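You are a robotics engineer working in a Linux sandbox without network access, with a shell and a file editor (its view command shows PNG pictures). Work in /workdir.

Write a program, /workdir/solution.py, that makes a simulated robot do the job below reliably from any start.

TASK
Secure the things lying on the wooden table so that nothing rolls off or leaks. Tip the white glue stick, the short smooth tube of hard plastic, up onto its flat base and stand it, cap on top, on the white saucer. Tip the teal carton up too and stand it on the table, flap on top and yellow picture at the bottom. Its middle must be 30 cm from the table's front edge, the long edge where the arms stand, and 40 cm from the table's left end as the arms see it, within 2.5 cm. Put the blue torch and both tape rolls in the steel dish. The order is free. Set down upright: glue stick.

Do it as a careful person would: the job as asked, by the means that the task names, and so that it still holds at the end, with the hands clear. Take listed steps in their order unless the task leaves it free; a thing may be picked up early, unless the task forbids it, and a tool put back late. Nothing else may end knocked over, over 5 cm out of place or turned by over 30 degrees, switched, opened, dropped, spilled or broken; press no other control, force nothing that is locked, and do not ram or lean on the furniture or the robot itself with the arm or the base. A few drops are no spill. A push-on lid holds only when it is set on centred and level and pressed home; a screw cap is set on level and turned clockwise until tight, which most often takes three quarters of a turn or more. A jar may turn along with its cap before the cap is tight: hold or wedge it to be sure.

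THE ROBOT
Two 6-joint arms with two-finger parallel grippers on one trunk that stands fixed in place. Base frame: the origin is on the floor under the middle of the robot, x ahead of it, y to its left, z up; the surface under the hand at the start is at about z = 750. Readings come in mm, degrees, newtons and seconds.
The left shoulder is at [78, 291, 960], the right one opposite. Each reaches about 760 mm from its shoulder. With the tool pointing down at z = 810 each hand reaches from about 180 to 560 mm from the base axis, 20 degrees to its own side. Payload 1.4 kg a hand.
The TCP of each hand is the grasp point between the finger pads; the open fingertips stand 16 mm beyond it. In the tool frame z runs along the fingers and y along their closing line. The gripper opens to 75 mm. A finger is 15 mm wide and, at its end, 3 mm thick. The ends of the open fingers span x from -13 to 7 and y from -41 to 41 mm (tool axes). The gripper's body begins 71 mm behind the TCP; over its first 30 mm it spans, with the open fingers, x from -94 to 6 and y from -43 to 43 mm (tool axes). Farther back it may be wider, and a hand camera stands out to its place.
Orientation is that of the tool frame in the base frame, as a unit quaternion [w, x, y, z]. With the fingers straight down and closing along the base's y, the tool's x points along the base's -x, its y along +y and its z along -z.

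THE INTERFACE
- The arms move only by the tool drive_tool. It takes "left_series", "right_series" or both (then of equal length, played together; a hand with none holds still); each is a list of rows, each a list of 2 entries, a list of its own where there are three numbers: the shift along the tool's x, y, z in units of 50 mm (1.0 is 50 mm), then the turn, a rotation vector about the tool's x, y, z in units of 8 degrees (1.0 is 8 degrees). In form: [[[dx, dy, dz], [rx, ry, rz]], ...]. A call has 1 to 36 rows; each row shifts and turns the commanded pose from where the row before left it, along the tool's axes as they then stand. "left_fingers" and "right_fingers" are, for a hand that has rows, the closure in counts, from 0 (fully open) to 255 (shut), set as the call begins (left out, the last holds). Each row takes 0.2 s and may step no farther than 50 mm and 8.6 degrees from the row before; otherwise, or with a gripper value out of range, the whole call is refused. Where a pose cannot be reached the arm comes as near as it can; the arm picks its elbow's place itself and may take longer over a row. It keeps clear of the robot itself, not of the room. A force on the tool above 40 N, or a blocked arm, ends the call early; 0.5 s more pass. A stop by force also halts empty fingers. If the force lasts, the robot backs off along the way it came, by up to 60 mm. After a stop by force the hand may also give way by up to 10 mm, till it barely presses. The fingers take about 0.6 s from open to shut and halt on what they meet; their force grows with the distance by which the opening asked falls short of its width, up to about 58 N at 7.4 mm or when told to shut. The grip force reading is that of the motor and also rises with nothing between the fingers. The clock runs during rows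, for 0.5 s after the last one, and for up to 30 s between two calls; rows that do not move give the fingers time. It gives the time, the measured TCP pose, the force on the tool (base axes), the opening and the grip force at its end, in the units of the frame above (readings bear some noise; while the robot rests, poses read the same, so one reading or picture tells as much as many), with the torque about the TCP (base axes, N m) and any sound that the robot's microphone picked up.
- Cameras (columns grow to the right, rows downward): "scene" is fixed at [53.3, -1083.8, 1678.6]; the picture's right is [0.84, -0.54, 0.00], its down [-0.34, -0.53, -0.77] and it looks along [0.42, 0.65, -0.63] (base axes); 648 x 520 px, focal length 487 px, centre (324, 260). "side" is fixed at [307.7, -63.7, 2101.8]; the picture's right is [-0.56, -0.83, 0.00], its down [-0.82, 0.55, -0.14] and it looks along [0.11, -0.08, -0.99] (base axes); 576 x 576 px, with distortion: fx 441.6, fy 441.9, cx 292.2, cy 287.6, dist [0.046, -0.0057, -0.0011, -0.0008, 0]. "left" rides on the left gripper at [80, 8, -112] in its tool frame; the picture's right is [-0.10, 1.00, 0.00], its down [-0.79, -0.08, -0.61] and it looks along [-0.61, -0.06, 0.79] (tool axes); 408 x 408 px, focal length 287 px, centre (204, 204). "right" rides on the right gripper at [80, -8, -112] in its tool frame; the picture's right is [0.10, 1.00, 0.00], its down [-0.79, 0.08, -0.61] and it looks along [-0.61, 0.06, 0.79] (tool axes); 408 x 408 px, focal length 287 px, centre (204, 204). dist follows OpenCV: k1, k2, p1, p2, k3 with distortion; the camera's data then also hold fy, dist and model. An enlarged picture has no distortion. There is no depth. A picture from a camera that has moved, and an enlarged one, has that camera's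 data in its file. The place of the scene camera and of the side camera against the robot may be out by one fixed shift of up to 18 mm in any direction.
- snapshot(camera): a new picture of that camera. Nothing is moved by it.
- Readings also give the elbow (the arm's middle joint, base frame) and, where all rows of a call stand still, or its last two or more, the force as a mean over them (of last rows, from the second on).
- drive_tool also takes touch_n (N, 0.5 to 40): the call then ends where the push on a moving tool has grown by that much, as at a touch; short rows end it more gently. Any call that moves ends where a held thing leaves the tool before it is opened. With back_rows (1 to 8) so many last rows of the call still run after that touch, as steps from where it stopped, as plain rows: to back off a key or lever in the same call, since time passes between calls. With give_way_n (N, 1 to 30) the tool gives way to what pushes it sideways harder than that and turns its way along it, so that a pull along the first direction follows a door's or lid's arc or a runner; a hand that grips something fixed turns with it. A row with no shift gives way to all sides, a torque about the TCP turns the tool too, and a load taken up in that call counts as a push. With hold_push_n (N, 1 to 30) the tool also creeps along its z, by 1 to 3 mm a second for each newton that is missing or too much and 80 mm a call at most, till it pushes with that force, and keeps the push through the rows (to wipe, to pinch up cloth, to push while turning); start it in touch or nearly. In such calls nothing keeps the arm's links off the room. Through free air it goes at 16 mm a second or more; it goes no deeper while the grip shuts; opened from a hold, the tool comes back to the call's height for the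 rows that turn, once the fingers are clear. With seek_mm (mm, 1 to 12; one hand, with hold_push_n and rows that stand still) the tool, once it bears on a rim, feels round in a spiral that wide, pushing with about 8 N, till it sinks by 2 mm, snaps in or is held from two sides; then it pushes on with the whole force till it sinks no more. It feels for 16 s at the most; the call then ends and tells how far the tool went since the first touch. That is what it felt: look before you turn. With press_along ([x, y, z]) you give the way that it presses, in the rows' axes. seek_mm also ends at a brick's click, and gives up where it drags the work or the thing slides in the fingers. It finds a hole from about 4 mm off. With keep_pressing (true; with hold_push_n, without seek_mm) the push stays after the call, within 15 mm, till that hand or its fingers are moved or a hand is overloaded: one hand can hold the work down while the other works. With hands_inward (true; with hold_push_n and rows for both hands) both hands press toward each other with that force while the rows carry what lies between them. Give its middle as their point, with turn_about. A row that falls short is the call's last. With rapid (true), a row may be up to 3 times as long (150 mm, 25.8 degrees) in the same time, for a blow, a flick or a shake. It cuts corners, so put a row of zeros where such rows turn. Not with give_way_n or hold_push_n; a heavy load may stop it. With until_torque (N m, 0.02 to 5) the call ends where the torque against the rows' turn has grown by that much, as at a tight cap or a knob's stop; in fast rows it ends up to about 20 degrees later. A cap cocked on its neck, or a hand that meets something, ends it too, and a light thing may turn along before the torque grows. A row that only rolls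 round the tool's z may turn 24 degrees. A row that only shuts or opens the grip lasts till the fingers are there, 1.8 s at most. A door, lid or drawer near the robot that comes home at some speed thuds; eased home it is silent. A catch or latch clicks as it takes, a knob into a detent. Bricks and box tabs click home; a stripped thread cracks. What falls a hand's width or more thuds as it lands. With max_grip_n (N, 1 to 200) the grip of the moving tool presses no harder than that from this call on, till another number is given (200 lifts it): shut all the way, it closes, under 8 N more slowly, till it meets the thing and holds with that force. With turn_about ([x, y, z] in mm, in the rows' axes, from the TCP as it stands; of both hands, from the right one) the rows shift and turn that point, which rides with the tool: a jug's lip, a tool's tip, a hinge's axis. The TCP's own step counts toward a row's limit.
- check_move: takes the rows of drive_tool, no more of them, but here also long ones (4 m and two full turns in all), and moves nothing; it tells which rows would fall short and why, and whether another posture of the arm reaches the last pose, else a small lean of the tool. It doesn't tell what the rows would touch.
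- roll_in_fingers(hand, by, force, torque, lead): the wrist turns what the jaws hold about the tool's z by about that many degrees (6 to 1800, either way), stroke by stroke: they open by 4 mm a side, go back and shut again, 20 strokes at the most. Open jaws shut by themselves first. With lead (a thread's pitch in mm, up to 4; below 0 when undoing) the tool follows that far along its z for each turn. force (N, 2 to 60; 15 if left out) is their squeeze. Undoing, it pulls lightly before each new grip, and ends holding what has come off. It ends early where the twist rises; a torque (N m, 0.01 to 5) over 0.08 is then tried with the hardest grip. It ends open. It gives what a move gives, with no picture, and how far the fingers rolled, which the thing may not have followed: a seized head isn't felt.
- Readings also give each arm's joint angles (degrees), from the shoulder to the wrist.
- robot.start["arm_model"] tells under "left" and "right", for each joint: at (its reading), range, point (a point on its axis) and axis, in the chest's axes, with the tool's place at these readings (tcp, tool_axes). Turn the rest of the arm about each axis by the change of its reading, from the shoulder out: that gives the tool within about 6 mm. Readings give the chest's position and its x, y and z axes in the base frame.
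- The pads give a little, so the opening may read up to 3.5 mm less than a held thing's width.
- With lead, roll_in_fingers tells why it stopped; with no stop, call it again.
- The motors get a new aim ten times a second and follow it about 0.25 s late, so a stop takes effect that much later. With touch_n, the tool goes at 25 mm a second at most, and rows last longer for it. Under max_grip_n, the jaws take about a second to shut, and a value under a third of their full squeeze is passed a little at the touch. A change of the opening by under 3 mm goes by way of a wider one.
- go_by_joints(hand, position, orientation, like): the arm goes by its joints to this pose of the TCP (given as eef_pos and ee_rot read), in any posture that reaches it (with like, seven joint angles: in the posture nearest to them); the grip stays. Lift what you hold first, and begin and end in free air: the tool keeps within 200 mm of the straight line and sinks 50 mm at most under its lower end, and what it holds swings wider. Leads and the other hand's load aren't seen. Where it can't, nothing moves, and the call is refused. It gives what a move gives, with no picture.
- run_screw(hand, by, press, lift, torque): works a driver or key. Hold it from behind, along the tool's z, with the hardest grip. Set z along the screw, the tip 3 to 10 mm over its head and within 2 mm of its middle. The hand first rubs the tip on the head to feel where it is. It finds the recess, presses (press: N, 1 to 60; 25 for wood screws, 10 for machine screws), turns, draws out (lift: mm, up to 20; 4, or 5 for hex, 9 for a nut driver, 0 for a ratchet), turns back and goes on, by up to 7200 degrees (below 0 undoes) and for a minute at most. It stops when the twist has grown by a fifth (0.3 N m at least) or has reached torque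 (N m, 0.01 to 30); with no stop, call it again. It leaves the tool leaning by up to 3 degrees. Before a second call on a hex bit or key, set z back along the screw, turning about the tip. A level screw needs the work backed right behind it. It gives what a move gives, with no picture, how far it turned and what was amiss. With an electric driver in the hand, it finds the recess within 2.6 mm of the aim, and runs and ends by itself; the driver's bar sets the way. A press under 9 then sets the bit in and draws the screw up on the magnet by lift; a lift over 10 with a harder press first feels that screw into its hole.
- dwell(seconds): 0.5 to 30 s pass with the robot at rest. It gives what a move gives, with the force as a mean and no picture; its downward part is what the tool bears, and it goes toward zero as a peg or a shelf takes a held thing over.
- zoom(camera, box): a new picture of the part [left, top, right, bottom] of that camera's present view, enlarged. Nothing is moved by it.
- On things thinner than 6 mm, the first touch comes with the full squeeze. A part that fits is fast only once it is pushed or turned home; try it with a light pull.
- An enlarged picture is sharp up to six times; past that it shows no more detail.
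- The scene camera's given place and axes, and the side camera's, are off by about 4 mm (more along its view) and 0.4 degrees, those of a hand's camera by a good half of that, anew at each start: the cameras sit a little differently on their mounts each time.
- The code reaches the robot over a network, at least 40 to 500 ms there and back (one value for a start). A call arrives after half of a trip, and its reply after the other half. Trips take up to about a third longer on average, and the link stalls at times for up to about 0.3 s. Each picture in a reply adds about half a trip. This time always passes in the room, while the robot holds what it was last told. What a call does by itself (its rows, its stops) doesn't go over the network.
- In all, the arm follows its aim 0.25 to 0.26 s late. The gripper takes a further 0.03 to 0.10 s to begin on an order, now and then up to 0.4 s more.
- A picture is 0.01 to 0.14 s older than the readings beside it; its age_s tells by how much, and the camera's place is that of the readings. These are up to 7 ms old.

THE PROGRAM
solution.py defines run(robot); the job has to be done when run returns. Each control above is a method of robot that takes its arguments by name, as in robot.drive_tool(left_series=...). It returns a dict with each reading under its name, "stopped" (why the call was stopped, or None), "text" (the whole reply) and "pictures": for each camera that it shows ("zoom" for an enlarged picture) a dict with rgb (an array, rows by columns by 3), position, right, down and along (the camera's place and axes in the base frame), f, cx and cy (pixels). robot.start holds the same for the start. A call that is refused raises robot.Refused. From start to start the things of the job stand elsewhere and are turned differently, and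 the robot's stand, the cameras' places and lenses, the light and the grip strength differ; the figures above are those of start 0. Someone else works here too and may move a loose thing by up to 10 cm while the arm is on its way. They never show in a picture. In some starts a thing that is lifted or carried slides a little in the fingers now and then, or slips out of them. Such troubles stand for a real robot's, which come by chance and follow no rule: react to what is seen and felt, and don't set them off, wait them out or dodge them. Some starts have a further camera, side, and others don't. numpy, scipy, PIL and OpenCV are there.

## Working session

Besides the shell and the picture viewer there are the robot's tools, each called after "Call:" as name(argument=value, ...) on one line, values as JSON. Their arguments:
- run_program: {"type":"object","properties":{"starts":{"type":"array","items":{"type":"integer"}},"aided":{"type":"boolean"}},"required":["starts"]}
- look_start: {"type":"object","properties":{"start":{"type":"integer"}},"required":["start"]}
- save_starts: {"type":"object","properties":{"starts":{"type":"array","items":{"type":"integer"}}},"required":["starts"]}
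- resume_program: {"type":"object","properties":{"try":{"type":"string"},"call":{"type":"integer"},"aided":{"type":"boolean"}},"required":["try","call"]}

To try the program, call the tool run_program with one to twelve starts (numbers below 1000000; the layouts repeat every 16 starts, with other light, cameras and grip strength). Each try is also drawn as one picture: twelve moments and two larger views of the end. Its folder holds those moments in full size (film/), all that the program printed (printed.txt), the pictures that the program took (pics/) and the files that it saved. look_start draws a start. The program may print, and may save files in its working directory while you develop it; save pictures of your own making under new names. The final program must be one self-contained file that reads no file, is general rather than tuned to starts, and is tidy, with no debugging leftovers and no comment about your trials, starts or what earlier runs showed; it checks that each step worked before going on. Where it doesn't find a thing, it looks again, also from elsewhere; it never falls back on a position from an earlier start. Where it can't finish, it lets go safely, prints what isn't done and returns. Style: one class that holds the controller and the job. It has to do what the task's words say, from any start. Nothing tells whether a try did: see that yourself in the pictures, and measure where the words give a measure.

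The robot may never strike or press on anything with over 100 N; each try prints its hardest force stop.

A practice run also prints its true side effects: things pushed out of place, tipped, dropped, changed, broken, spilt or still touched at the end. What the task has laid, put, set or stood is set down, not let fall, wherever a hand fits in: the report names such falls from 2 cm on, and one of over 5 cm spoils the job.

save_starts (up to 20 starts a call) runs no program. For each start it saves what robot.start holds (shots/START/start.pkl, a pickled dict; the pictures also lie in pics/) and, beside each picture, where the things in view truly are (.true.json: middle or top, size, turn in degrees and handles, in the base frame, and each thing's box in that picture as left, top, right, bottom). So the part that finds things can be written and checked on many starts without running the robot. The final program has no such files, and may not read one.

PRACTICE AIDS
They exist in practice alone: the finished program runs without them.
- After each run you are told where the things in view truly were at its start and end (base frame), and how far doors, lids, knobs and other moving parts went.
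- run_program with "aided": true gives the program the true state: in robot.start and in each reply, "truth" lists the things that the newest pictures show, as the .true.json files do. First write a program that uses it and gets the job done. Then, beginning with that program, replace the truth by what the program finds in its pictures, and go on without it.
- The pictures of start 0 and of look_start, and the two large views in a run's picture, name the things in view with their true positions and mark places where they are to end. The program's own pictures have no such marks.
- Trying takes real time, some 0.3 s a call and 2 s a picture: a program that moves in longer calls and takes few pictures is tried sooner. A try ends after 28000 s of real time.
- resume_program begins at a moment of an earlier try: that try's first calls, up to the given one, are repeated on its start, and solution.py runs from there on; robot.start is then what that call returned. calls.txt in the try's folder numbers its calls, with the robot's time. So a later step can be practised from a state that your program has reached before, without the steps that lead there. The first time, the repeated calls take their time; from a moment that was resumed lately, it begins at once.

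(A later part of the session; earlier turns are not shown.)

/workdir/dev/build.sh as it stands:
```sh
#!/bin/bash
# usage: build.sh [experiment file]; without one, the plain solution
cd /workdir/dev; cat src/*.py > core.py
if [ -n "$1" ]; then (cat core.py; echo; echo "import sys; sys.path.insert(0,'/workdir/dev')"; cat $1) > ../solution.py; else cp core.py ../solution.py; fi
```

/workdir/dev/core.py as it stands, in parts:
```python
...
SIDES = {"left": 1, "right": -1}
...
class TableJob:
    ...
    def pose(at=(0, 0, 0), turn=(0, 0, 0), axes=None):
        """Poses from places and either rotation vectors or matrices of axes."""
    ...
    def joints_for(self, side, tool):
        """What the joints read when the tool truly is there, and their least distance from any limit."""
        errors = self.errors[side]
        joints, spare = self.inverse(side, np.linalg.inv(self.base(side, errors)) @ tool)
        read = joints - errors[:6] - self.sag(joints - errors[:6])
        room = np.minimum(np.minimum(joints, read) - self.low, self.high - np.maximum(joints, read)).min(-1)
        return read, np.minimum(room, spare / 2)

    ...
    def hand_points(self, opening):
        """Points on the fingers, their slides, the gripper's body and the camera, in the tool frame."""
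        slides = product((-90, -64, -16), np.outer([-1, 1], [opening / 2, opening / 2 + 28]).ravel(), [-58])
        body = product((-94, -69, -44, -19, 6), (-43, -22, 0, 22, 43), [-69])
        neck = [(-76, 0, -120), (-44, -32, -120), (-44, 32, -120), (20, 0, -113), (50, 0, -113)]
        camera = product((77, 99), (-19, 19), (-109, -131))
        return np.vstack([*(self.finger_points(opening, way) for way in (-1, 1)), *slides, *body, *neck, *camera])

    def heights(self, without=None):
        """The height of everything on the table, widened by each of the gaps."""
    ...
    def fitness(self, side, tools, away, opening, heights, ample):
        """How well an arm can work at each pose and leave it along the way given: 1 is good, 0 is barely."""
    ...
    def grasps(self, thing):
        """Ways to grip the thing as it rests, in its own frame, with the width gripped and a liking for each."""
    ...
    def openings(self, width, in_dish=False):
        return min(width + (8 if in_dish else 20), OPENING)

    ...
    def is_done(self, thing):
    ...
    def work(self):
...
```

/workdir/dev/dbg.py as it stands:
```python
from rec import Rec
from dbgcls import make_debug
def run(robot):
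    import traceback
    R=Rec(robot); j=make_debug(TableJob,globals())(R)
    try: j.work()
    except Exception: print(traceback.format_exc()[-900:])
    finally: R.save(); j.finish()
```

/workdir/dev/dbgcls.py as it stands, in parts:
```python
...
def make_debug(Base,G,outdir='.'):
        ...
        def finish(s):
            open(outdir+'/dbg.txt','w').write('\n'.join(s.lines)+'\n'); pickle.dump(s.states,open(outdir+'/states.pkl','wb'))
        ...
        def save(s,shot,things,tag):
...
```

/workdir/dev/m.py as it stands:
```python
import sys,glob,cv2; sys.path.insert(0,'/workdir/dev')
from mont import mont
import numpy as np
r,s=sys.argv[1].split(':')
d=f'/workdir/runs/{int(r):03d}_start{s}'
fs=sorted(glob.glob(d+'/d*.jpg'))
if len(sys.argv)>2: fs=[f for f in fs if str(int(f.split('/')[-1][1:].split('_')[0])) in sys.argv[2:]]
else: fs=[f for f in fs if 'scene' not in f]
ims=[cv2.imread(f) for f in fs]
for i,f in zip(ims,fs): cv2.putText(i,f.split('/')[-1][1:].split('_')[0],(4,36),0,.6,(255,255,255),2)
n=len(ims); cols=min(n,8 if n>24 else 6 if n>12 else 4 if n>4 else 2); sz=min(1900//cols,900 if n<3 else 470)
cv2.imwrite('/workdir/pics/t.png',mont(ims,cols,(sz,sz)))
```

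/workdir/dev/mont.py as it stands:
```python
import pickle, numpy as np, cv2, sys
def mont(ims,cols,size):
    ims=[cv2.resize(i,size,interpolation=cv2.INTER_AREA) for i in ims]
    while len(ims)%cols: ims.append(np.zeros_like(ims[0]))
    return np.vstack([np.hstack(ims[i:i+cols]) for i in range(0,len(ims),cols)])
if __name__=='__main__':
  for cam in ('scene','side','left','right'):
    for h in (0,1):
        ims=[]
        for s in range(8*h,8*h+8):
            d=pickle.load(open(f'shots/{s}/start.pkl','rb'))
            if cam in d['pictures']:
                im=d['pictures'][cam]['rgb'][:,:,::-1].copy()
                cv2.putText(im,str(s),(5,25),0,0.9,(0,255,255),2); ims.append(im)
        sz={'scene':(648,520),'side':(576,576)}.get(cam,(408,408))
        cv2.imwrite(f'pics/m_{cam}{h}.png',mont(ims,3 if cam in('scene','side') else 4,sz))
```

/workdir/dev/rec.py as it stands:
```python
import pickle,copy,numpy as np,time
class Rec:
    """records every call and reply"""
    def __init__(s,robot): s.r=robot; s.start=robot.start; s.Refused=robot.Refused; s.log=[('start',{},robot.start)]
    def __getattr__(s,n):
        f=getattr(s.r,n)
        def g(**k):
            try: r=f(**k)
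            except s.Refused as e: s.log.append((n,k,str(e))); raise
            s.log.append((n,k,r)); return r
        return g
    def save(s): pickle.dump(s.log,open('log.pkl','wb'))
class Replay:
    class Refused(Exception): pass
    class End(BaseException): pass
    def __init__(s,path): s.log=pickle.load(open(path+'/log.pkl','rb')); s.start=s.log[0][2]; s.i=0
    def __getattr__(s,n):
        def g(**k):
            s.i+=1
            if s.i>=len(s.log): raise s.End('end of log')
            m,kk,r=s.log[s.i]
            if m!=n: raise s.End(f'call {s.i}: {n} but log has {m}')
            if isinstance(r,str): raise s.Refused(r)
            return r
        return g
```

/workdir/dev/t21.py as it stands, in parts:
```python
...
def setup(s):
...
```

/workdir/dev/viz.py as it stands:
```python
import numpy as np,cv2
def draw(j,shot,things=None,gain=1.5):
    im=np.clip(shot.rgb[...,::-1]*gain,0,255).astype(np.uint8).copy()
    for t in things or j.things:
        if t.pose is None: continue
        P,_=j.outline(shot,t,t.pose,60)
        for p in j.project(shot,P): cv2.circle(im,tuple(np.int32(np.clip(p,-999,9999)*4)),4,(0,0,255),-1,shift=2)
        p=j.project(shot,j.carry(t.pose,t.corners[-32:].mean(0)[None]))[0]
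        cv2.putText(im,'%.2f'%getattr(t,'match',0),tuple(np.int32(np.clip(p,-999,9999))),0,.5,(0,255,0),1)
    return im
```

```bash
cd /workdir; cat > dev/t75.py <<'E'
import sys; sys.path.insert(0,'dev')
from t21 import *
np.set_printoptions(precision=2,suppress=True,linewidth=200)
s=int(sys.argv[1]); j=setup(s)
for t in j.things: print(t.name,t.pose[:3,3],t.pose[:3,2])
t=j.torch; H=j.heights(t); g,w,l=j.grasps(t)
for side in SIDES:
    tools=t.pose@g; f=j.fitness(side,tools,np.array([0,0,52.]),j.openings(w.max()),H,8)
    q,room=j.joints_for(side,tools); q2,room2=j.joints_for(side,j.pose([0,0,52])@tools)
    r=j.room(side,q,j.hand_points(50),H)
    for k in np.argsort(-f)[:8]: print(side,f[k].round(2),'lean',np.degrees(np.arccos(-tools[k,2,2])).round(),room[k].round(1),room2[k].round(1),r[k].round(1),q[k].round())
E
python3 dev/t75.py 11; grep -m12 -E "search scene|corner" runs/021_start123/dbg.txt
```

```text
dish [ 435. -192.  750.] [0. 0. 1.]
saucer [632. 248. 750.] [0. 0. 1.]
carton [450.  51. 771.] [0. 1. 0.]
torch [434. 290. 767.] [0.93 0.37 0.03]
glue stick [358.75 168.   760.  ] [-1.  0.  0.]
tape roll [385.   80.  762.5] [0. 0. 1.]
tape roll [349.  -44.  762.5] [0. 0. 1.]
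left 1.2 lean 42.0 32.5 35.4 14.0 [  9.  22. 142. -23. 110.  24.]
left 1.2 lean 42.0 31.1 34.1 14.0 [ 10.  21. 144. -23. 111.  25.]
left 1.2 lean 37.0 36.9 40.1 14.0 [  8.  22. 138. -14. 107.  25.]
left 1.2 lean 37.0 35.5 38.8 14.0 [  9.  21. 140. -14. 108.  25.]
left 1.2 lean 32.0 41.5 45.1 14.0 [  7.  23. 133.  -5. 105.  25.]
left 1.2 lean 32.0 40.0 43.6 14.0 [  7.  22. 135.  -6. 105.  26.]
left 1.2 lean 27.0 46.4 50.1 14.0 [  5.  25. 129.   2. 102.  25.]
left 1.2 lean 27.0 44.9 48.6 14.0 [  6.  24. 130.   2. 102.  25.]
right -3.33 lean 27.0 -21.2 -21.3 8.2 [  66.   88.   14.   57.  107. -139.]
right -3.39 lean 27.0 -21.7 -21.8 8.1 [  65.   88.   14.   57.  107. -140.]
right -3.41 lean 32.0 -21.8 -21.9 1.0 [  66.   90.   14.   52.  111. -140.]
right -3.48 lean 32.0 -22.3 -22.3 1.0 [  66.   90.   14.   52.  111. -140.]
right -3.49 lean 42.0 -19.9 -22.5 13.2 [ 63.  87.  14.  45. 116.  34.]
right -3.54 lean 37.0 -22.7 -22.8 7.9 [  67.   91.   14.   46.  115. -141.]
right -3.59 lean 22.0 -20.9 -23.1 12.1 [  65.   87.   14.   62.  104. -139.]
right -3.61 lean 37.0 -23.2 -23.3 4.0 [  67.   91.   14.   46.  114. -141.]
[39 t=111 cpu=27] corner [303.8 404.  750. ] 0.24 sights 12
[45 t=111 cpu=30]   search scene dish [ 443.8 -189.2  750. ] 0.82
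[45 t=111 cpu=30]   search scene saucer [640.8 254.5 750. ] 0.99
[45 t=111 cpu=36]   search scene carton [457.1  54.4 771. ] 0.93
[45 t=111 cpu=37]   search scene torch [442.6 295.2 767. ] 0.88
[45 t=111 cpu=42]   search scene glue stick [366.1 172.8 760. ] 1.0
[45 t=111 cpu=42]   search scene tape roll [392.3  83.5 762.5] 1.0
[45 t=111 cpu=43]   search scene tape roll [356.2 -41.5 762.5] 0.99
[124 t=268 cpu=58]   search scene torch None 0.0
[165 t=338 cpu=67]   search scene torch None 0.0
[165 t=338 cpu=67]   search scene tape roll [367.3 -13.4 768. ] 0.26
[203 t=404 cpu=77]   search scene torch None 0.0
```

```bash
cd /workdir/dev; cat > expA.py <<'E'
from rec import Rec
from dbgcls import make_debug
class Forced(TableJob):
    forced=0
    def make(self, move):
        if move.thing is self.torch and move.final and not self.forced:
            self.forced=1
            local=np.linalg.inv(self.dish.pose)@move.goal; local[1,3]*=0.15; move.goal=self.dish.pose@local
        super().make(move)
    def undone(self):
        return [t for t in super().undone() if t not in (self.carton,self.stick)]
def run(robot):
    import traceback
    R=Rec(robot); j=make_debug(Forced,globals())(R)
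    try: j.work()
    except Exception: print(traceback.format_exc()[-900:])
    finally: R.save(); j.finish()
E
cat > expB.py <<'E'
from rec import Rec
from dbgcls import make_debug
class Forced(TableJob):
    def undone(self):
        return [t for t in (*self.rolls,self.torch) if not self.is_done(t)][:1 if not all(map(self.is_done,self.rolls)) else 3]
def run(robot):
    import traceback
    R=Rec(robot); j=make_debug(Forced,globals())(R)
    try: j.work()
    except Exception: print(traceback.format_exc()[-900:])
    finally: R.save(); j.finish()
E
./build.sh expA.py
```

```text
(no output)
```

Call:
run_program(starts=[128,131,132,141])

```text
start 128: the program ran to its end; ended at 377 s after 213 calls; force stops 0; side effects: none; picture: runs/028_start128/film.png
truly, at the start (base frame, mm): glue stick middle [314.0, 118.0, 760.0], turned -90.0 degrees; saucer top [577.0, 160.0, 755.0], turned 32.0 degrees; cough syrup carton middle [400.0, 1.0, 771.0], turned 0.0 degrees; table top top [715.0, -250.0, 750.0], turned -90.0 degrees; pocket torch middle [366.0, 213.0, 767.0], turned -145.0 degrees; dressing dish top [368.0, -242.0, 754.0], turned -78.0 degrees; plaster tape roll middle [282.0, -17.0, 762.0], turned -157.0 degrees; plaster tape roll middle [263.0, -93.0, 762.0], turned 74.0 degrees; torch switch middle [364.0, 212.0, 784.0], slid to 0.0 (shut 0.0, open 8.0); glue stick cap middle [282.0, 118.0, 760.0], turned -90.0 degrees; carton flap middle [400.0, 73.0, 771.0], turned to -0.0 degrees (shut 0.0, open 88.0); steel dressing dish middle [368.0, -242.0, 769.0], turned -78.0 degrees; saucer middle [577.0, 160.0, 759.0], turned 32.0 degrees; long wrapped bandage middle [566.0, -266.0, 762.0]
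truly, at the end (base frame, mm): glue stick middle [314.0, 118.0, 760.0], turned -90.0 degrees; saucer top [577.0, 160.0, 755.0], turned 32.0 degrees; cough syrup carton middle [400.0, 1.0, 771.0], turned 0.0 degrees; table top top [715.0, -250.0, 750.0], turned -90.0 degrees; pocket torch middle [378.0, -243.0, 771.0], turned 98.0 degrees; dressing dish top [368.0, -242.0, 754.0], turned -79.0 degrees; plaster tape roll middle [349.0, -269.0, 766.0], turned 122.0 degrees; plaster tape roll middle [341.0, -222.0, 766.0], turned -28.0 degrees
truly, parts that move: torch switch slides from 0 (shut) to 8 (open) mm: 0 at the start, 0 to 0 on the way, 0 at the end; carton flap turns from 0 (shut) to 88 (open) degrees: -0 at the start, -0 to -0 on the way, -0 at the end; clear case lid turns from 0 (shut) to 95 (open) degrees: -0 at the start, -0 to -0 on the way, -0 at the end; red latch turns from 0 (shut) to 70 (open) degrees: 0 at the start, 0 to 0 on the way, 0 at the end
corner [246.9 352.  750. ] 0.01 sights 12
torch r goal v1.17 lean 43>43 [ 354. -239.  771.]
torch r goal v1.45 lean 2>2 [ 378. -240.  771.]
tape  r goal v1.21 lean 20>20 [ 336. -221.  766.]
tape  r goal v1.16 lean 15>15 [ 343. -267.  766.]
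All is done.

start 131: the program ran to its end; ended at 378 s after 184 calls; force stops 0; side effects: none; picture: runs/028_start131/film.png
truly, at the start (base frame, mm): glue stick middle [364.0, 168.0, 760.0], turned -90.0 degrees; saucer top [587.0, 167.0, 755.0], turned 11.0 degrees; cough syrup carton middle [450.0, 51.0, 771.0], turned 0.0 degrees; table top top [765.0, -200.0, 750.0], turned -90.0 degrees; pocket torch middle [486.0, 326.0, 767.0], turned 107.0 degrees; dressing dish top [380.0, -200.0, 754.0], turned -93.0 degrees; plaster tape roll middle [391.0, 107.0, 762.0], turned -89.0 degrees; plaster tape roll middle [321.0, -36.0, 762.0], turned -115.0 degrees; glue stick cap middle [332.0, 168.0, 760.0], turned -90.0 degrees; steel dressing dish middle [380.0, -200.0, 769.0], turned -93.0 degrees; carton flap middle [450.0, 123.0, 771.0], turned to -0.0 degrees (shut 0.0, open 88.0); torch switch middle [486.0, 328.0, 784.0], slid to 0.0 (shut 0.0, open 8.0); saucer middle [587.0, 167.0, 759.0], turned 11.0 degrees; long wrapped bandage middle [616.0, -216.0, 762.0]
truly, at the end (base frame, mm): glue stick middle [364.0, 168.0, 760.0], turned -90.0 degrees; saucer top [587.0, 167.0, 755.0], turned 11.0 degrees; cough syrup carton middle [450.0, 51.0, 771.0], turned 0.0 degrees; table top top [765.0, -200.0, 750.0], turned -90.0 degrees; pocket torch middle [369.0, -203.0, 771.0], turned 90.0 degrees; dressing dish top [380.0, -199.0, 754.0], turned -92.0 degrees; plaster tape roll middle [404.0, -177.0, 766.0], turned -82.0 degrees; plaster tape roll middle [401.0, -228.0, 766.0], turned 114.0 degrees
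truly, parts that move: carton flap turns from 0 (shut) to 88 (open) degrees: -0 at the start, -0 to -0 on the way, -0 at the end; torch switch slides from 0 (shut) to 8 (open) mm: 0 at the start, 0 to 0 on the way, 0 at the end; red latch turns from 0 (shut) to 70 (open) degrees: 0 at the start, 0 to 0 on the way, 0 at the end; clear case lid turns from 0 (shut) to 95 (open) degrees: -0 at the start, -0 to -0 on the way, -0 at the end
corner [296.  398.4 750. ] 0.11 sights 12
torch l goal v1.20 lean 38>38 [ 368. -201.  771.]
Trouble: the torch isn't where it was.
torch l goal v1.17 lean 38>38 [ 368. -201.  771.]
tape  r goal v0.55 lean 20>20 [ 404. -179.  770.]
tape  r goal v0.45 lean 20>20 [ 401. -231.  766.]
All is done.

start 132: the program ran to its end; ended at 411 s after 201 calls; force stops 0; side effects: none; picture: runs/028_start132/film.png
truly, at the start (base frame, mm): glue stick middle [314.0, 168.0, 760.0], turned -90.0 degrees; saucer top [533.0, 203.0, 755.0], turned 8.0 degrees; cough syrup carton middle [400.0, 51.0, 771.0], turned 0.0 degrees; table top top [715.0, -200.0, 750.0], turned -90.0 degrees; pocket torch middle [398.0, 359.0, 767.0], turned -27.0 degrees; dressing dish top [411.0, -116.0, 754.0], turned -9.0 degrees; plaster tape roll middle [327.0, 122.0, 762.0], turned 4.0 degrees; plaster tape roll middle [296.0, -14.0, 762.0], turned 3.0 degrees; glue stick cap middle [282.0, 168.0, 760.0], turned -90.0 degrees; steel dressing dish middle [411.0, -116.0, 769.0], turned -9.0 degrees; carton flap middle [400.0, 123.0, 771.0], turned to -0.0 degrees (shut 0.0, open 88.0); torch switch middle [400.0, 358.0, 784.0], slid to 0.0 (shut 0.0, open 8.0); saucer middle [533.0, 203.0, 759.0], turned 8.0 degrees; long wrapped bandage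 middle [566.0, -216.0, 762.0]
truly, at the end (base frame, mm): glue stick middle [314.0, 168.0, 760.0], turned -90.0 degrees; saucer top [533.0, 203.0, 755.0], turned 8.0 degrees; cough syrup carton middle [400.0, 51.0, 771.0], turned 0.0 degrees; table top top [715.0, -200.0, 750.0], turned -90.0 degrees; pocket torch middle [408.0, -108.0, 771.0], turned -6.0 degrees; dressing dish top [411.0, -119.0, 754.0], turned -9.0 degrees; plaster tape roll middle [434.0, -145.0, 766.0], turned -3.0 degrees; plaster tape roll middle [382.0, -138.0, 766.0], turned 34.0 degrees
truly, parts that move: carton flap turns from 0 (shut) to 88 (open) degrees: -0 at the start, -0 to -0 on the way, -0 at the end; torch switch slides from 0 (shut) to 8 (open) mm: 0 at the start, 0 to 0 on the way, -0 at the end; clear case lid turns from 0 (shut) to 95 (open) degrees: -0 at the start, -0 to -0 on the way, -0 at the end; red latch turns from 0 (shut) to 70 (open) degrees: 0 at the start, 0 to 0 on the way, 0 at the end
corner [240.9 397.5 750. ] 0.07 sights 12
torch l goal v1.32 lean 17>17 [ 403. -107.  771.]
torch r goal v1.45 lean 2>2 [ 403. -109.  771.]
tape  r goal v1.27 lean 15>15 [ 373. -145.  766.]
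tape  r goal v0.63 lean 10>10 [ 425. -153.  766.]
All is done.

start 141: the program ran to its end; ended at 505 s after 234 calls; force stops 0; side effects: none; picture: runs/028_start141/film.png
truly, at the start (base frame, mm): glue stick middle [314.0, 168.0, 760.0], turned -90.0 degrees; saucer top [513.0, 188.0, 755.0], turned 84.0 degrees; cough syrup carton middle [400.0, 51.0, 771.0], turned 0.0 degrees; table top top [715.0, -200.0, 750.0], turned -90.0 degrees; pocket torch middle [353.0, 349.0, 767.0], turned -1.0 degrees; dressing dish top [404.0, -229.0, 754.0], turned 106.0 degrees; plaster tape roll middle [315.0, 94.0, 762.0], turned 47.0 degrees; plaster tape roll middle [324.0, -11.0, 762.0], turned 4.0 degrees; glue stick cap middle [282.0, 168.0, 760.0], turned -90.0 degrees; carton flap middle [400.0, 123.0, 771.0], turned to -0.0 degrees (shut 0.0, open 88.0); torch switch middle [356.0, 349.0, 784.0], slid to 0.0 (shut 0.0, open 8.0); steel dressing dish middle [404.0, -229.0, 769.0], turned 106.0 degrees; saucer middle [513.0, 188.0, 759.0], turned 84.0 degrees; long wrapped bandage middle [566.0, -216.0, 762.0]
truly, at the end (base frame, mm): glue stick middle [314.0, 168.0, 760.0], turned -90.0 degrees; saucer top [513.0, 188.0, 755.0], turned 84.0 degrees; cough syrup carton middle [400.0, 51.0, 771.0], turned 0.0 degrees; table top top [715.0, -200.0, 750.0], turned -90.0 degrees; pocket torch middle [393.0, -227.0, 771.0], turned -78.0 degrees; dressing dish top [404.0, -229.0, 754.0], turned 106.0 degrees; plaster tape roll middle [433.0, -251.0, 767.0], turned -86.0 degrees; plaster tape roll middle [420.0, -200.0, 766.0], turned -31.0 degrees
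truly, parts that move: carton flap turns from 0 (shut) to 88 (open) degrees: -0 at the start, -0 to -0 on the way, -0 at the end; torch switch slides from 0 (shut) to 8 (open) mm: 0 at the start, 0 to 0 on the way, 0 at the end; clear case lid turns from 0 (shut) to 95 (open) degrees: -0 at the start, -0 to -0 on the way, -0 at the end; red latch turns from 0 (shut) to 70 (open) degrees: 0 at the start, 0 to 0 on the way, 0 at the end
corner [242.2 412.5 750. ] -0.13 sights 12
torch l stop v0.81 lean 2>2 [372. 322. 767.]
torch l goal v1.17 lean 37>37 [ 385. -218.  771.]
torch r goal v1.45 lean 2>2 [ 385. -218.  771.]
tape  r goal v0.88 lean 25>25 [ 413. -188.  766.]
tape  r goal v0.61 lean 15>15 [ 427. -242.  773.]
All is done.
```

```bash
cd /workdir/dev; ./build.sh expB.py
```

```text
(no output)
```

Call:
run_program(starts=[139,134,130,137])

```text
start 139: the program ran to its end; ended at 415 s after 199 calls; force stops 0; side effects: none; picture: runs/029_start139/film.png
truly, at the start (base frame, mm): glue stick middle [363.0, 168.0, 760.0], turned -90.0 degrees; saucer top [632.0, 248.0, 755.0], turned 13.0 degrees; cough syrup carton middle [450.0, 51.0, 771.0], turned 0.0 degrees; table top top [765.0, -200.0, 750.0], turned -90.0 degrees; pocket torch middle [434.0, 290.0, 767.0], turned 22.0 degrees; dressing dish top [435.0, -192.0, 754.0], turned -128.0 degrees; plaster tape roll middle [385.0, 80.0, 762.0], turned 155.0 degrees; plaster tape roll middle [349.0, -44.0, 762.0], turned -117.0 degrees; glue stick cap middle [331.0, 168.0, 760.0], turned -90.0 degrees; torch switch middle [436.0, 291.0, 784.0], slid to 0.0 (shut 0.0, open 8.0); steel dressing dish middle [435.0, -192.0, 769.0], turned -128.0 degrees; carton flap middle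 [450.0, 123.0, 771.0], turned to -0.0 degrees (shut 0.0, open 88.0); saucer middle [632.0, 248.0, 759.0], turned 13.0 degrees; long wrapped bandage middle [616.0, -216.0, 762.0]
truly, at the end (base frame, mm): glue stick middle [363.0, 168.0, 760.0], turned -90.0 degrees; saucer top [632.0, 248.0, 755.0], turned 13.0 degrees; cough syrup carton middle [450.0, 51.0, 771.0], turned 0.0 degrees; table top top [765.0, -200.0, 750.0], turned -90.0 degrees; pocket torch middle [440.0, -200.0, 771.0], turned 46.0 degrees; dressing dish top [435.0, -189.0, 754.0], turned -132.0 degrees; plaster tape roll middle [436.0, -154.0, 766.0], turned 101.0 degrees; plaster tape roll middle [400.0, -193.0, 766.0], turned 172.0 degrees
truly, parts that move: torch switch slides from 0 (shut) to 8 (open) mm: 0 at the start, 0 to 0 on the way, -0 at the end; carton flap turns from 0 (shut) to 88 (open) degrees: -0 at the start, -0 to -0 on the way, -0 at the end; red latch turns from 0 (shut) to 70 (open) degrees: 0 at the start, 0 to 0 on the way, 0 at the end; clear case lid turns from 0 (shut) to 95 (open) degrees: -0 at the start, -0 to -0 on the way, -0 at the end
corner [299.6 394.6 750. ] -0.39 sights 12
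tape  r goal v1.44 lean 0>0 [ 397. -205.  766.]
tape  r goal v1.38 lean 25>25 [ 432. -161.  766.]
torch l stop v-0.29 lean 2>2 [458. 213. 767.]
torch r goal v0.26 lean 42>42 [ 444. -202.  785.]
All is done.

start 134: the program ran to its end; ended at 443 s after 209 calls; force stops 0; side effects: none; picture: runs/029_start134/film.png
truly, at the start (base frame, mm): glue stick middle [364.0, 168.0, 760.0], turned -90.0 degrees; saucer top [623.0, 219.0, 755.0], turned -45.0 degrees; cough syrup carton middle [450.0, 51.0, 771.0], turned 0.0 degrees; table top top [765.0, -200.0, 750.0], turned -90.0 degrees; pocket torch middle [392.0, 330.0, 767.0], turned 161.0 degrees; dressing dish top [439.0, -253.0, 754.0], turned -165.0 degrees; plaster tape roll middle [360.0, 42.0, 762.0], turned -31.0 degrees; plaster tape roll middle [321.0, -116.0, 762.0], turned -16.0 degrees; glue stick cap middle [332.0, 168.0, 760.0], turned -90.0 degrees; torch switch middle [390.0, 330.0, 784.0], slid to 0.0 (shut 0.0, open 8.0); carton flap middle [450.0, 123.0, 771.0], turned to -0.0 degrees (shut 0.0, open 88.0); steel dressing dish middle [439.0, -253.0, 769.0], turned -165.0 degrees; saucer middle [623.0, 219.0, 759.0], turned -45.0 degrees; long wrapped bandage middle [616.0, -216.0, 762.0]
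truly, at the end (base frame, mm): glue stick middle [364.0, 168.0, 760.0], turned -90.0 degrees; saucer top [623.0, 219.0, 755.0], turned -45.0 degrees; cough syrup carton middle [450.0, 51.0, 771.0], turned 0.0 degrees; table top top [765.0, -200.0, 750.0], turned -90.0 degrees; pocket torch middle [436.0, -249.0, 771.0], turned 20.0 degrees; dressing dish top [442.0, -259.0, 754.0], turned -160.0 degrees; plaster tape roll middle [424.0, -289.0, 766.0], turned -76.0 degrees; plaster tape roll middle [467.0, -276.0, 766.0], turned 51.0 degrees
truly, parts that move: torch switch slides from 0 (shut) to 8 (open) mm: 0 at the start, 0 to 0 on the way, 0 at the end; carton flap turns from 0 (shut) to 88 (open) degrees: -0 at the start, -0 to -0 on the way, -0 at the end; red latch turns from 0 (shut) to 70 (open) degrees: 0 at the start, 0 to 0 on the way, 0 at the end; clear case lid turns from 0 (shut) to 95 (open) degrees: -0 at the start, -0 to -0 on the way, -0 at the end
corner [291.3 395.7 750. ] 0.47 sights 12
tape  r goal v1.44 lean 0>0 [ 415. -286.  766.]
tape  r goal v1.44 lean 0>0 [ 471. -272.  766.]
torch l stop v-0.26 lean 7>7 [393. 246. 767.]
torch r goal v0.27 lean 42>42 [ 439. -247.  785.]
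All is done.

start 130: the program ran to its end; ended at 357 s after 162 calls; force stops 0; side effects: none; picture: runs/029_start130/film.png
truly, at the start (base frame, mm): glue stick middle [314.0, 68.0, 760.0], turned -90.0 degrees; saucer top [581.0, 178.0, 755.0], turned -3.0 degrees; cough syrup carton middle [400.0, -49.0, 771.0], turned 0.0 degrees; table top top [715.0, -300.0, 750.0], turned -90.0 degrees; pocket torch middle [417.0, 159.0, 767.0], turned -150.0 degrees; dressing dish top [430.0, -308.0, 754.0], turned 121.0 degrees; plaster tape roll middle [307.0, -28.0, 762.0], turned 111.0 degrees; plaster tape roll middle [282.0, -185.0, 762.0], turned -153.0 degrees; torch switch middle [415.0, 158.0, 784.0], slid to 0.0 (shut 0.0, open 8.0); glue stick cap middle [282.0, 68.0, 760.0], turned -90.0 degrees; carton flap middle [400.0, 23.0, 771.0], turned to -0.0 degrees (shut 0.0, open 88.0); steel dressing dish middle [430.0, -308.0, 769.0], turned 121.0 degrees; long wrapped bandage middle [566.0, -316.0, 762.0]; saucer middle [581.0, 178.0, 759.0], turned -3.0 degrees; torn foil wrapper middle [662.0, -369.0, 753.0]; paper scrap middle [628.0, -433.0, 754.0]
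truly, at the end (base frame, mm): glue stick middle [314.0, 68.0, 760.0], turned -90.0 degrees; saucer top [581.0, 178.0, 755.0], turned -3.0 degrees; cough syrup carton middle [400.0, -49.0, 771.0], turned 0.0 degrees; table top top [715.0, -300.0, 750.0], turned -90.0 degrees; pocket torch middle [435.0, -301.0, 771.0], turned 113.0 degrees; dressing dish top [424.0, -305.0, 754.0], turned 110.0 degrees; plaster tape roll middle [394.0, -291.0, 766.0], turned -23.0 degrees; plaster tape roll middle [413.0, -339.0, 766.0], turned -42.0 degrees
truly, parts that move: torch switch slides from 0 (shut) to 8 (open) mm: 0 at the start, 0 to 0 on the way, -0 at the end; carton flap turns from 0 (shut) to 88 (open) degrees: -0 at the start, -0 to -0 on the way, -0 at the end; red latch turns from 0 (shut) to 70 (open) degrees: 0 at the start, 0 to 0 on the way, 0 at the end; clear case lid turns from 0 (shut) to 95 (open) degrees: -0 at the start, -0 to -0 on the way, -0 at the end
corner [239.4 298.1 750. ] 0.15 sights 12
tape  r goal v1.44 lean 0>0 [ 387. -298.  766.]
tape  r goal v1.44 lean 0>0 [ 416. -347.  766.]
torch r goal v0.20 lean 33>33 [ 430. -300.  786.]
All is done.

start 137: the program ran to its end; ended at 465 s after 208 calls; force stops 0; side effects: none; picture: runs/029_start137/film.png
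truly, at the start (base frame, mm): glue stick middle [364.0, 168.0, 760.0], turned -90.0 degrees; saucer top [575.0, 172.0, 755.0], turned -87.0 degrees; cough syrup carton middle [450.0, 51.0, 771.0], turned 0.0 degrees; table top top [765.0, -200.0, 750.0], turned -90.0 degrees; pocket torch middle [422.0, 305.0, 767.0], turned -106.0 degrees; dressing dish top [492.0, -276.0, 754.0], turned -79.0 degrees; plaster tape roll middle [349.0, 20.0, 762.0], turned 32.0 degrees; plaster tape roll middle [357.0, 90.0, 762.0], turned -140.0 degrees; glue stick cap middle [332.0, 168.0, 760.0], turned -90.0 degrees; torch switch middle [422.0, 302.0, 784.0], slid to 0.0 (shut 0.0, open 8.0); carton flap middle [450.0, 123.0, 771.0], turned to -0.0 degrees (shut 0.0, open 88.0); saucer middle [575.0, 172.0, 759.0], turned -87.0 degrees; steel dressing dish middle [492.0, -276.0, 769.0], turned -79.0 degrees; long wrapped bandage middle [616.0, -216.0, 762.0]
truly, at the end (base frame, mm): glue stick middle [364.0, 168.0, 760.0], turned -90.0 degrees; saucer top [575.0, 172.0, 755.0], turned -87.0 degrees; cough syrup carton middle [450.0, 51.0, 771.0], turned 0.0 degrees; table top top [765.0, -200.0, 750.0], turned -90.0 degrees; pocket torch middle [500.0, -273.0, 771.0], turned -78.0 degrees; dressing dish top [489.0, -279.0, 754.0], turned -80.0 degrees; plaster tape roll middle [472.0, -310.0, 766.0], turned -47.0 degrees; plaster tape roll middle [463.0, -253.0, 766.0], turned 65.0 degrees
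truly, parts that move: torch switch slides from 0 (shut) to 8 (open) mm: 0 at the start, 0 to 0 on the way, 0 at the end; carton flap turns from 0 (shut) to 88 (open) degrees: -0 at the start, -0 to -0 on the way, -0 at the end; red latch turns from 0 (shut) to 70 (open) degrees: 0 at the start, 0 to 0 on the way, 0 at the end; clear case lid turns from 0 (shut) to 95 (open) degrees: -0 at the start, -0 to -0 on the way, -0 at the end
corner [298.3 402.1 750. ] 0.21 sights 12
overview lost ['glue stick']
tape  r goal v1.44 lean 0>0 [ 476. -309.  766.]
tape  r goal v1.44 lean 0>0 [ 467. -252.  766.]
torch l stop v0.03 lean 2>2 [399. 252. 767.]
torch r goal v0.54 lean 42>42 [ 506. -280.  782.]
All is done.
```

```bash
cd /workdir; sed -n 1,22p runs/029_start137/dbg.txt | cut -c1-170; cd dev; python3 m.py 29:137 1 2 3 >/dev/null
```

```text
[37 t=108 cpu=16] corner [298.3 402.1 750. ] 0.21 sights 12
[37 t=108 cpu=16] left [ 0.3  1.3 -0.2  2.3  2.6  2.   9.7 -1.8  3.3 -0.  -1.  -0.  -2.6  0.3  0.7  0.  -0.  -0.1] 2
[37 t=108 cpu=16] right [  0.3   1.   -0.   -3.5   0.2  -0.6 -12.3  -1.4   2.6  -0.   -1.3   0.    4.    0.8  -3.6   0.   -0.2   0.1] 2
[41 t=108 cpu=19]   search scene dish [ 494.6 -276.2  750. ] 0.9
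[41 t=108 cpu=19]   search scene saucer [578.4 170.8 750. ] 1.0
[41 t=108 cpu=23]   search scene carton [451.2  52.7 771. ] 0.95
[41 t=108 cpu=24]   search scene torch [423.4 306.9 767. ] 0.79
[41 t=108 cpu=28]   search scene glue stick [359.2 173.9 760. ] 0.76
[41 t=108 cpu=29]   search scene tape roll [350.   22.6 762.5] 0.93
[41 t=108 cpu=29]   search scene tape roll [357.9  92.8 762.5] 0.83
[41 t=108 cpu=30] overview lost ['glue stick']
[43 t=137 cpu=30]   travel right [  3.6  17.6 100.   45.9  91.    4.3] miss [-0.2  0.1 -0.4  0.2  0.  -0.2]
[44 t=137 cpu=30]   learn right True [ 0.2 -0.4  0.5] left [ 0.1 -0.6  0. ]
[44 t=137 cpu=33]   search right glue stick [ 786.7 -359.9  760. ] 0.25
[45 t=144 cpu=33]   travel right [-10.  -5. 100.  80.  90.   0.] miss [ 0.  -0.1  0.3 -0.2  0.1 -0.1]
[49 t=158 cpu=33]   travel left [ 13.2  13.8 101.1  62.6  87.2  11.6] miss [ 0.  -0.   0.6 -0.2  0.   0.3]
[50 t=158 cpu=34]   learn left True [-0.   0.1 -0.5] left [ 0.1  0.6 -0.6]
[50 t=158 cpu=36]   search left glue stick [361.2 168.3 760. ] 0.94
[50 t=158 cpu=38] tape  r goal v1.44 lean 0>0 [ 476. -309.  766.]
[50 t=158 cpu=38]   fingers 75.0 -> 75.0 0.1
[51 t=166 cpu=38]   travel left [-10.  -5. 100.  80.  90.   0.] miss [ 0.  -0.4  0.1 -0.   0.1 -0.3]
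[55 t=183 cpu=38]   travel right [ 51.1  50.3  67.4  65.7  88.8 -53. ] miss [ 0.1 -0.6  0.6 -0.1 -0.3 -0. ]
```

View /workdir/pics/t.png

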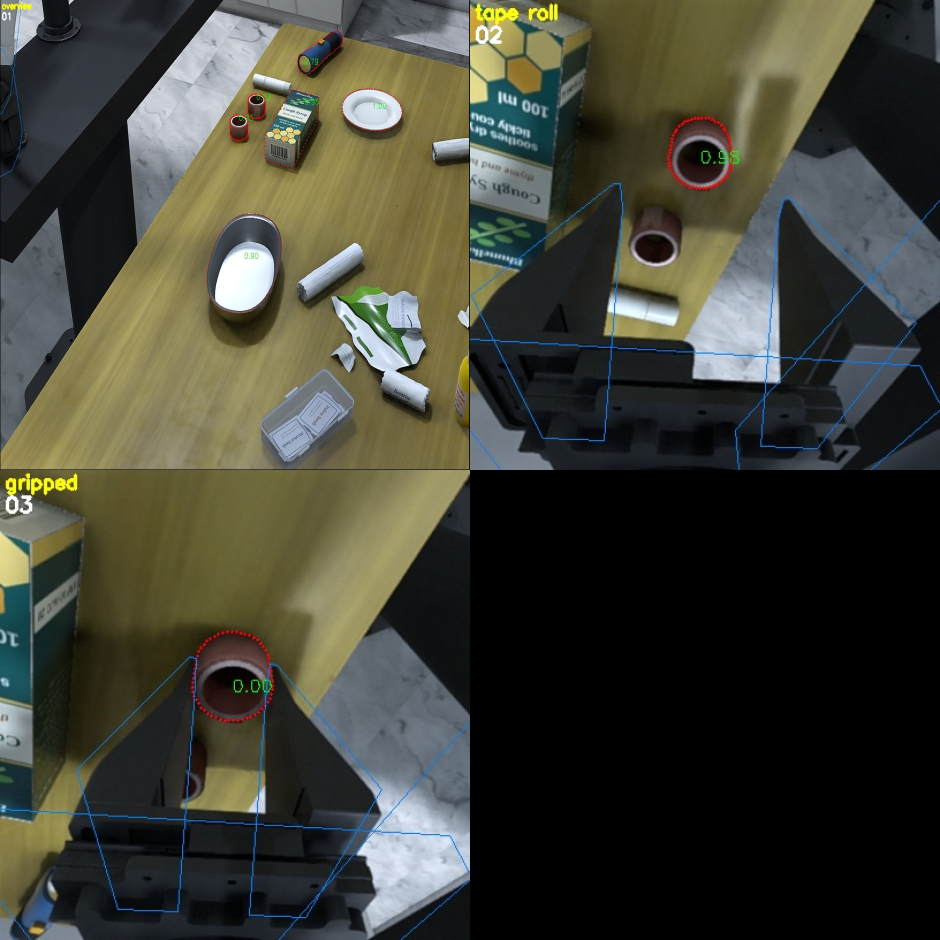

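```bash
cd /workdir/dev; cat rec.py; ./build.sh dbg.py
```

```text
import pickle,copy,numpy as np,time
class Rec:
    """records every call and reply"""
    def __init__(s,robot): s.r=robot; s.start=robot.start; s.Refused=robot.Refused; s.log=[('start',{},robot.start)]
    def __getattr__(s,n):
        f=getattr(s.r,n)
        def g(**k):
            try: r=f(**k)
            except s.Refused as e: s.log.append((n,k,str(e))); raise
            s.log.append((n,k,r)); return r
        return g
    def save(s): pickle.dump(s.log,open('log.pkl','wb'))
class Replay:
    class Refused(Exception): pass
    class End(BaseException): pass
    def __init__(s,path): s.log=pickle.load(open(path+'/log.pkl','rb')); s.start=s.log[0][2]; s.i=0
    def __getattr__(s,n):
        def g(**k):
            s.i+=1
            if s.i>=len(s.log): raise s.End('end of log')
            m,kk,r=s.log[s.i]
            if m!=n: raise s.End(f'call {s.i}: {n} but log has {m}')
            if isinstance(r,str): raise s.Refused(r)
            return r
        return g
```

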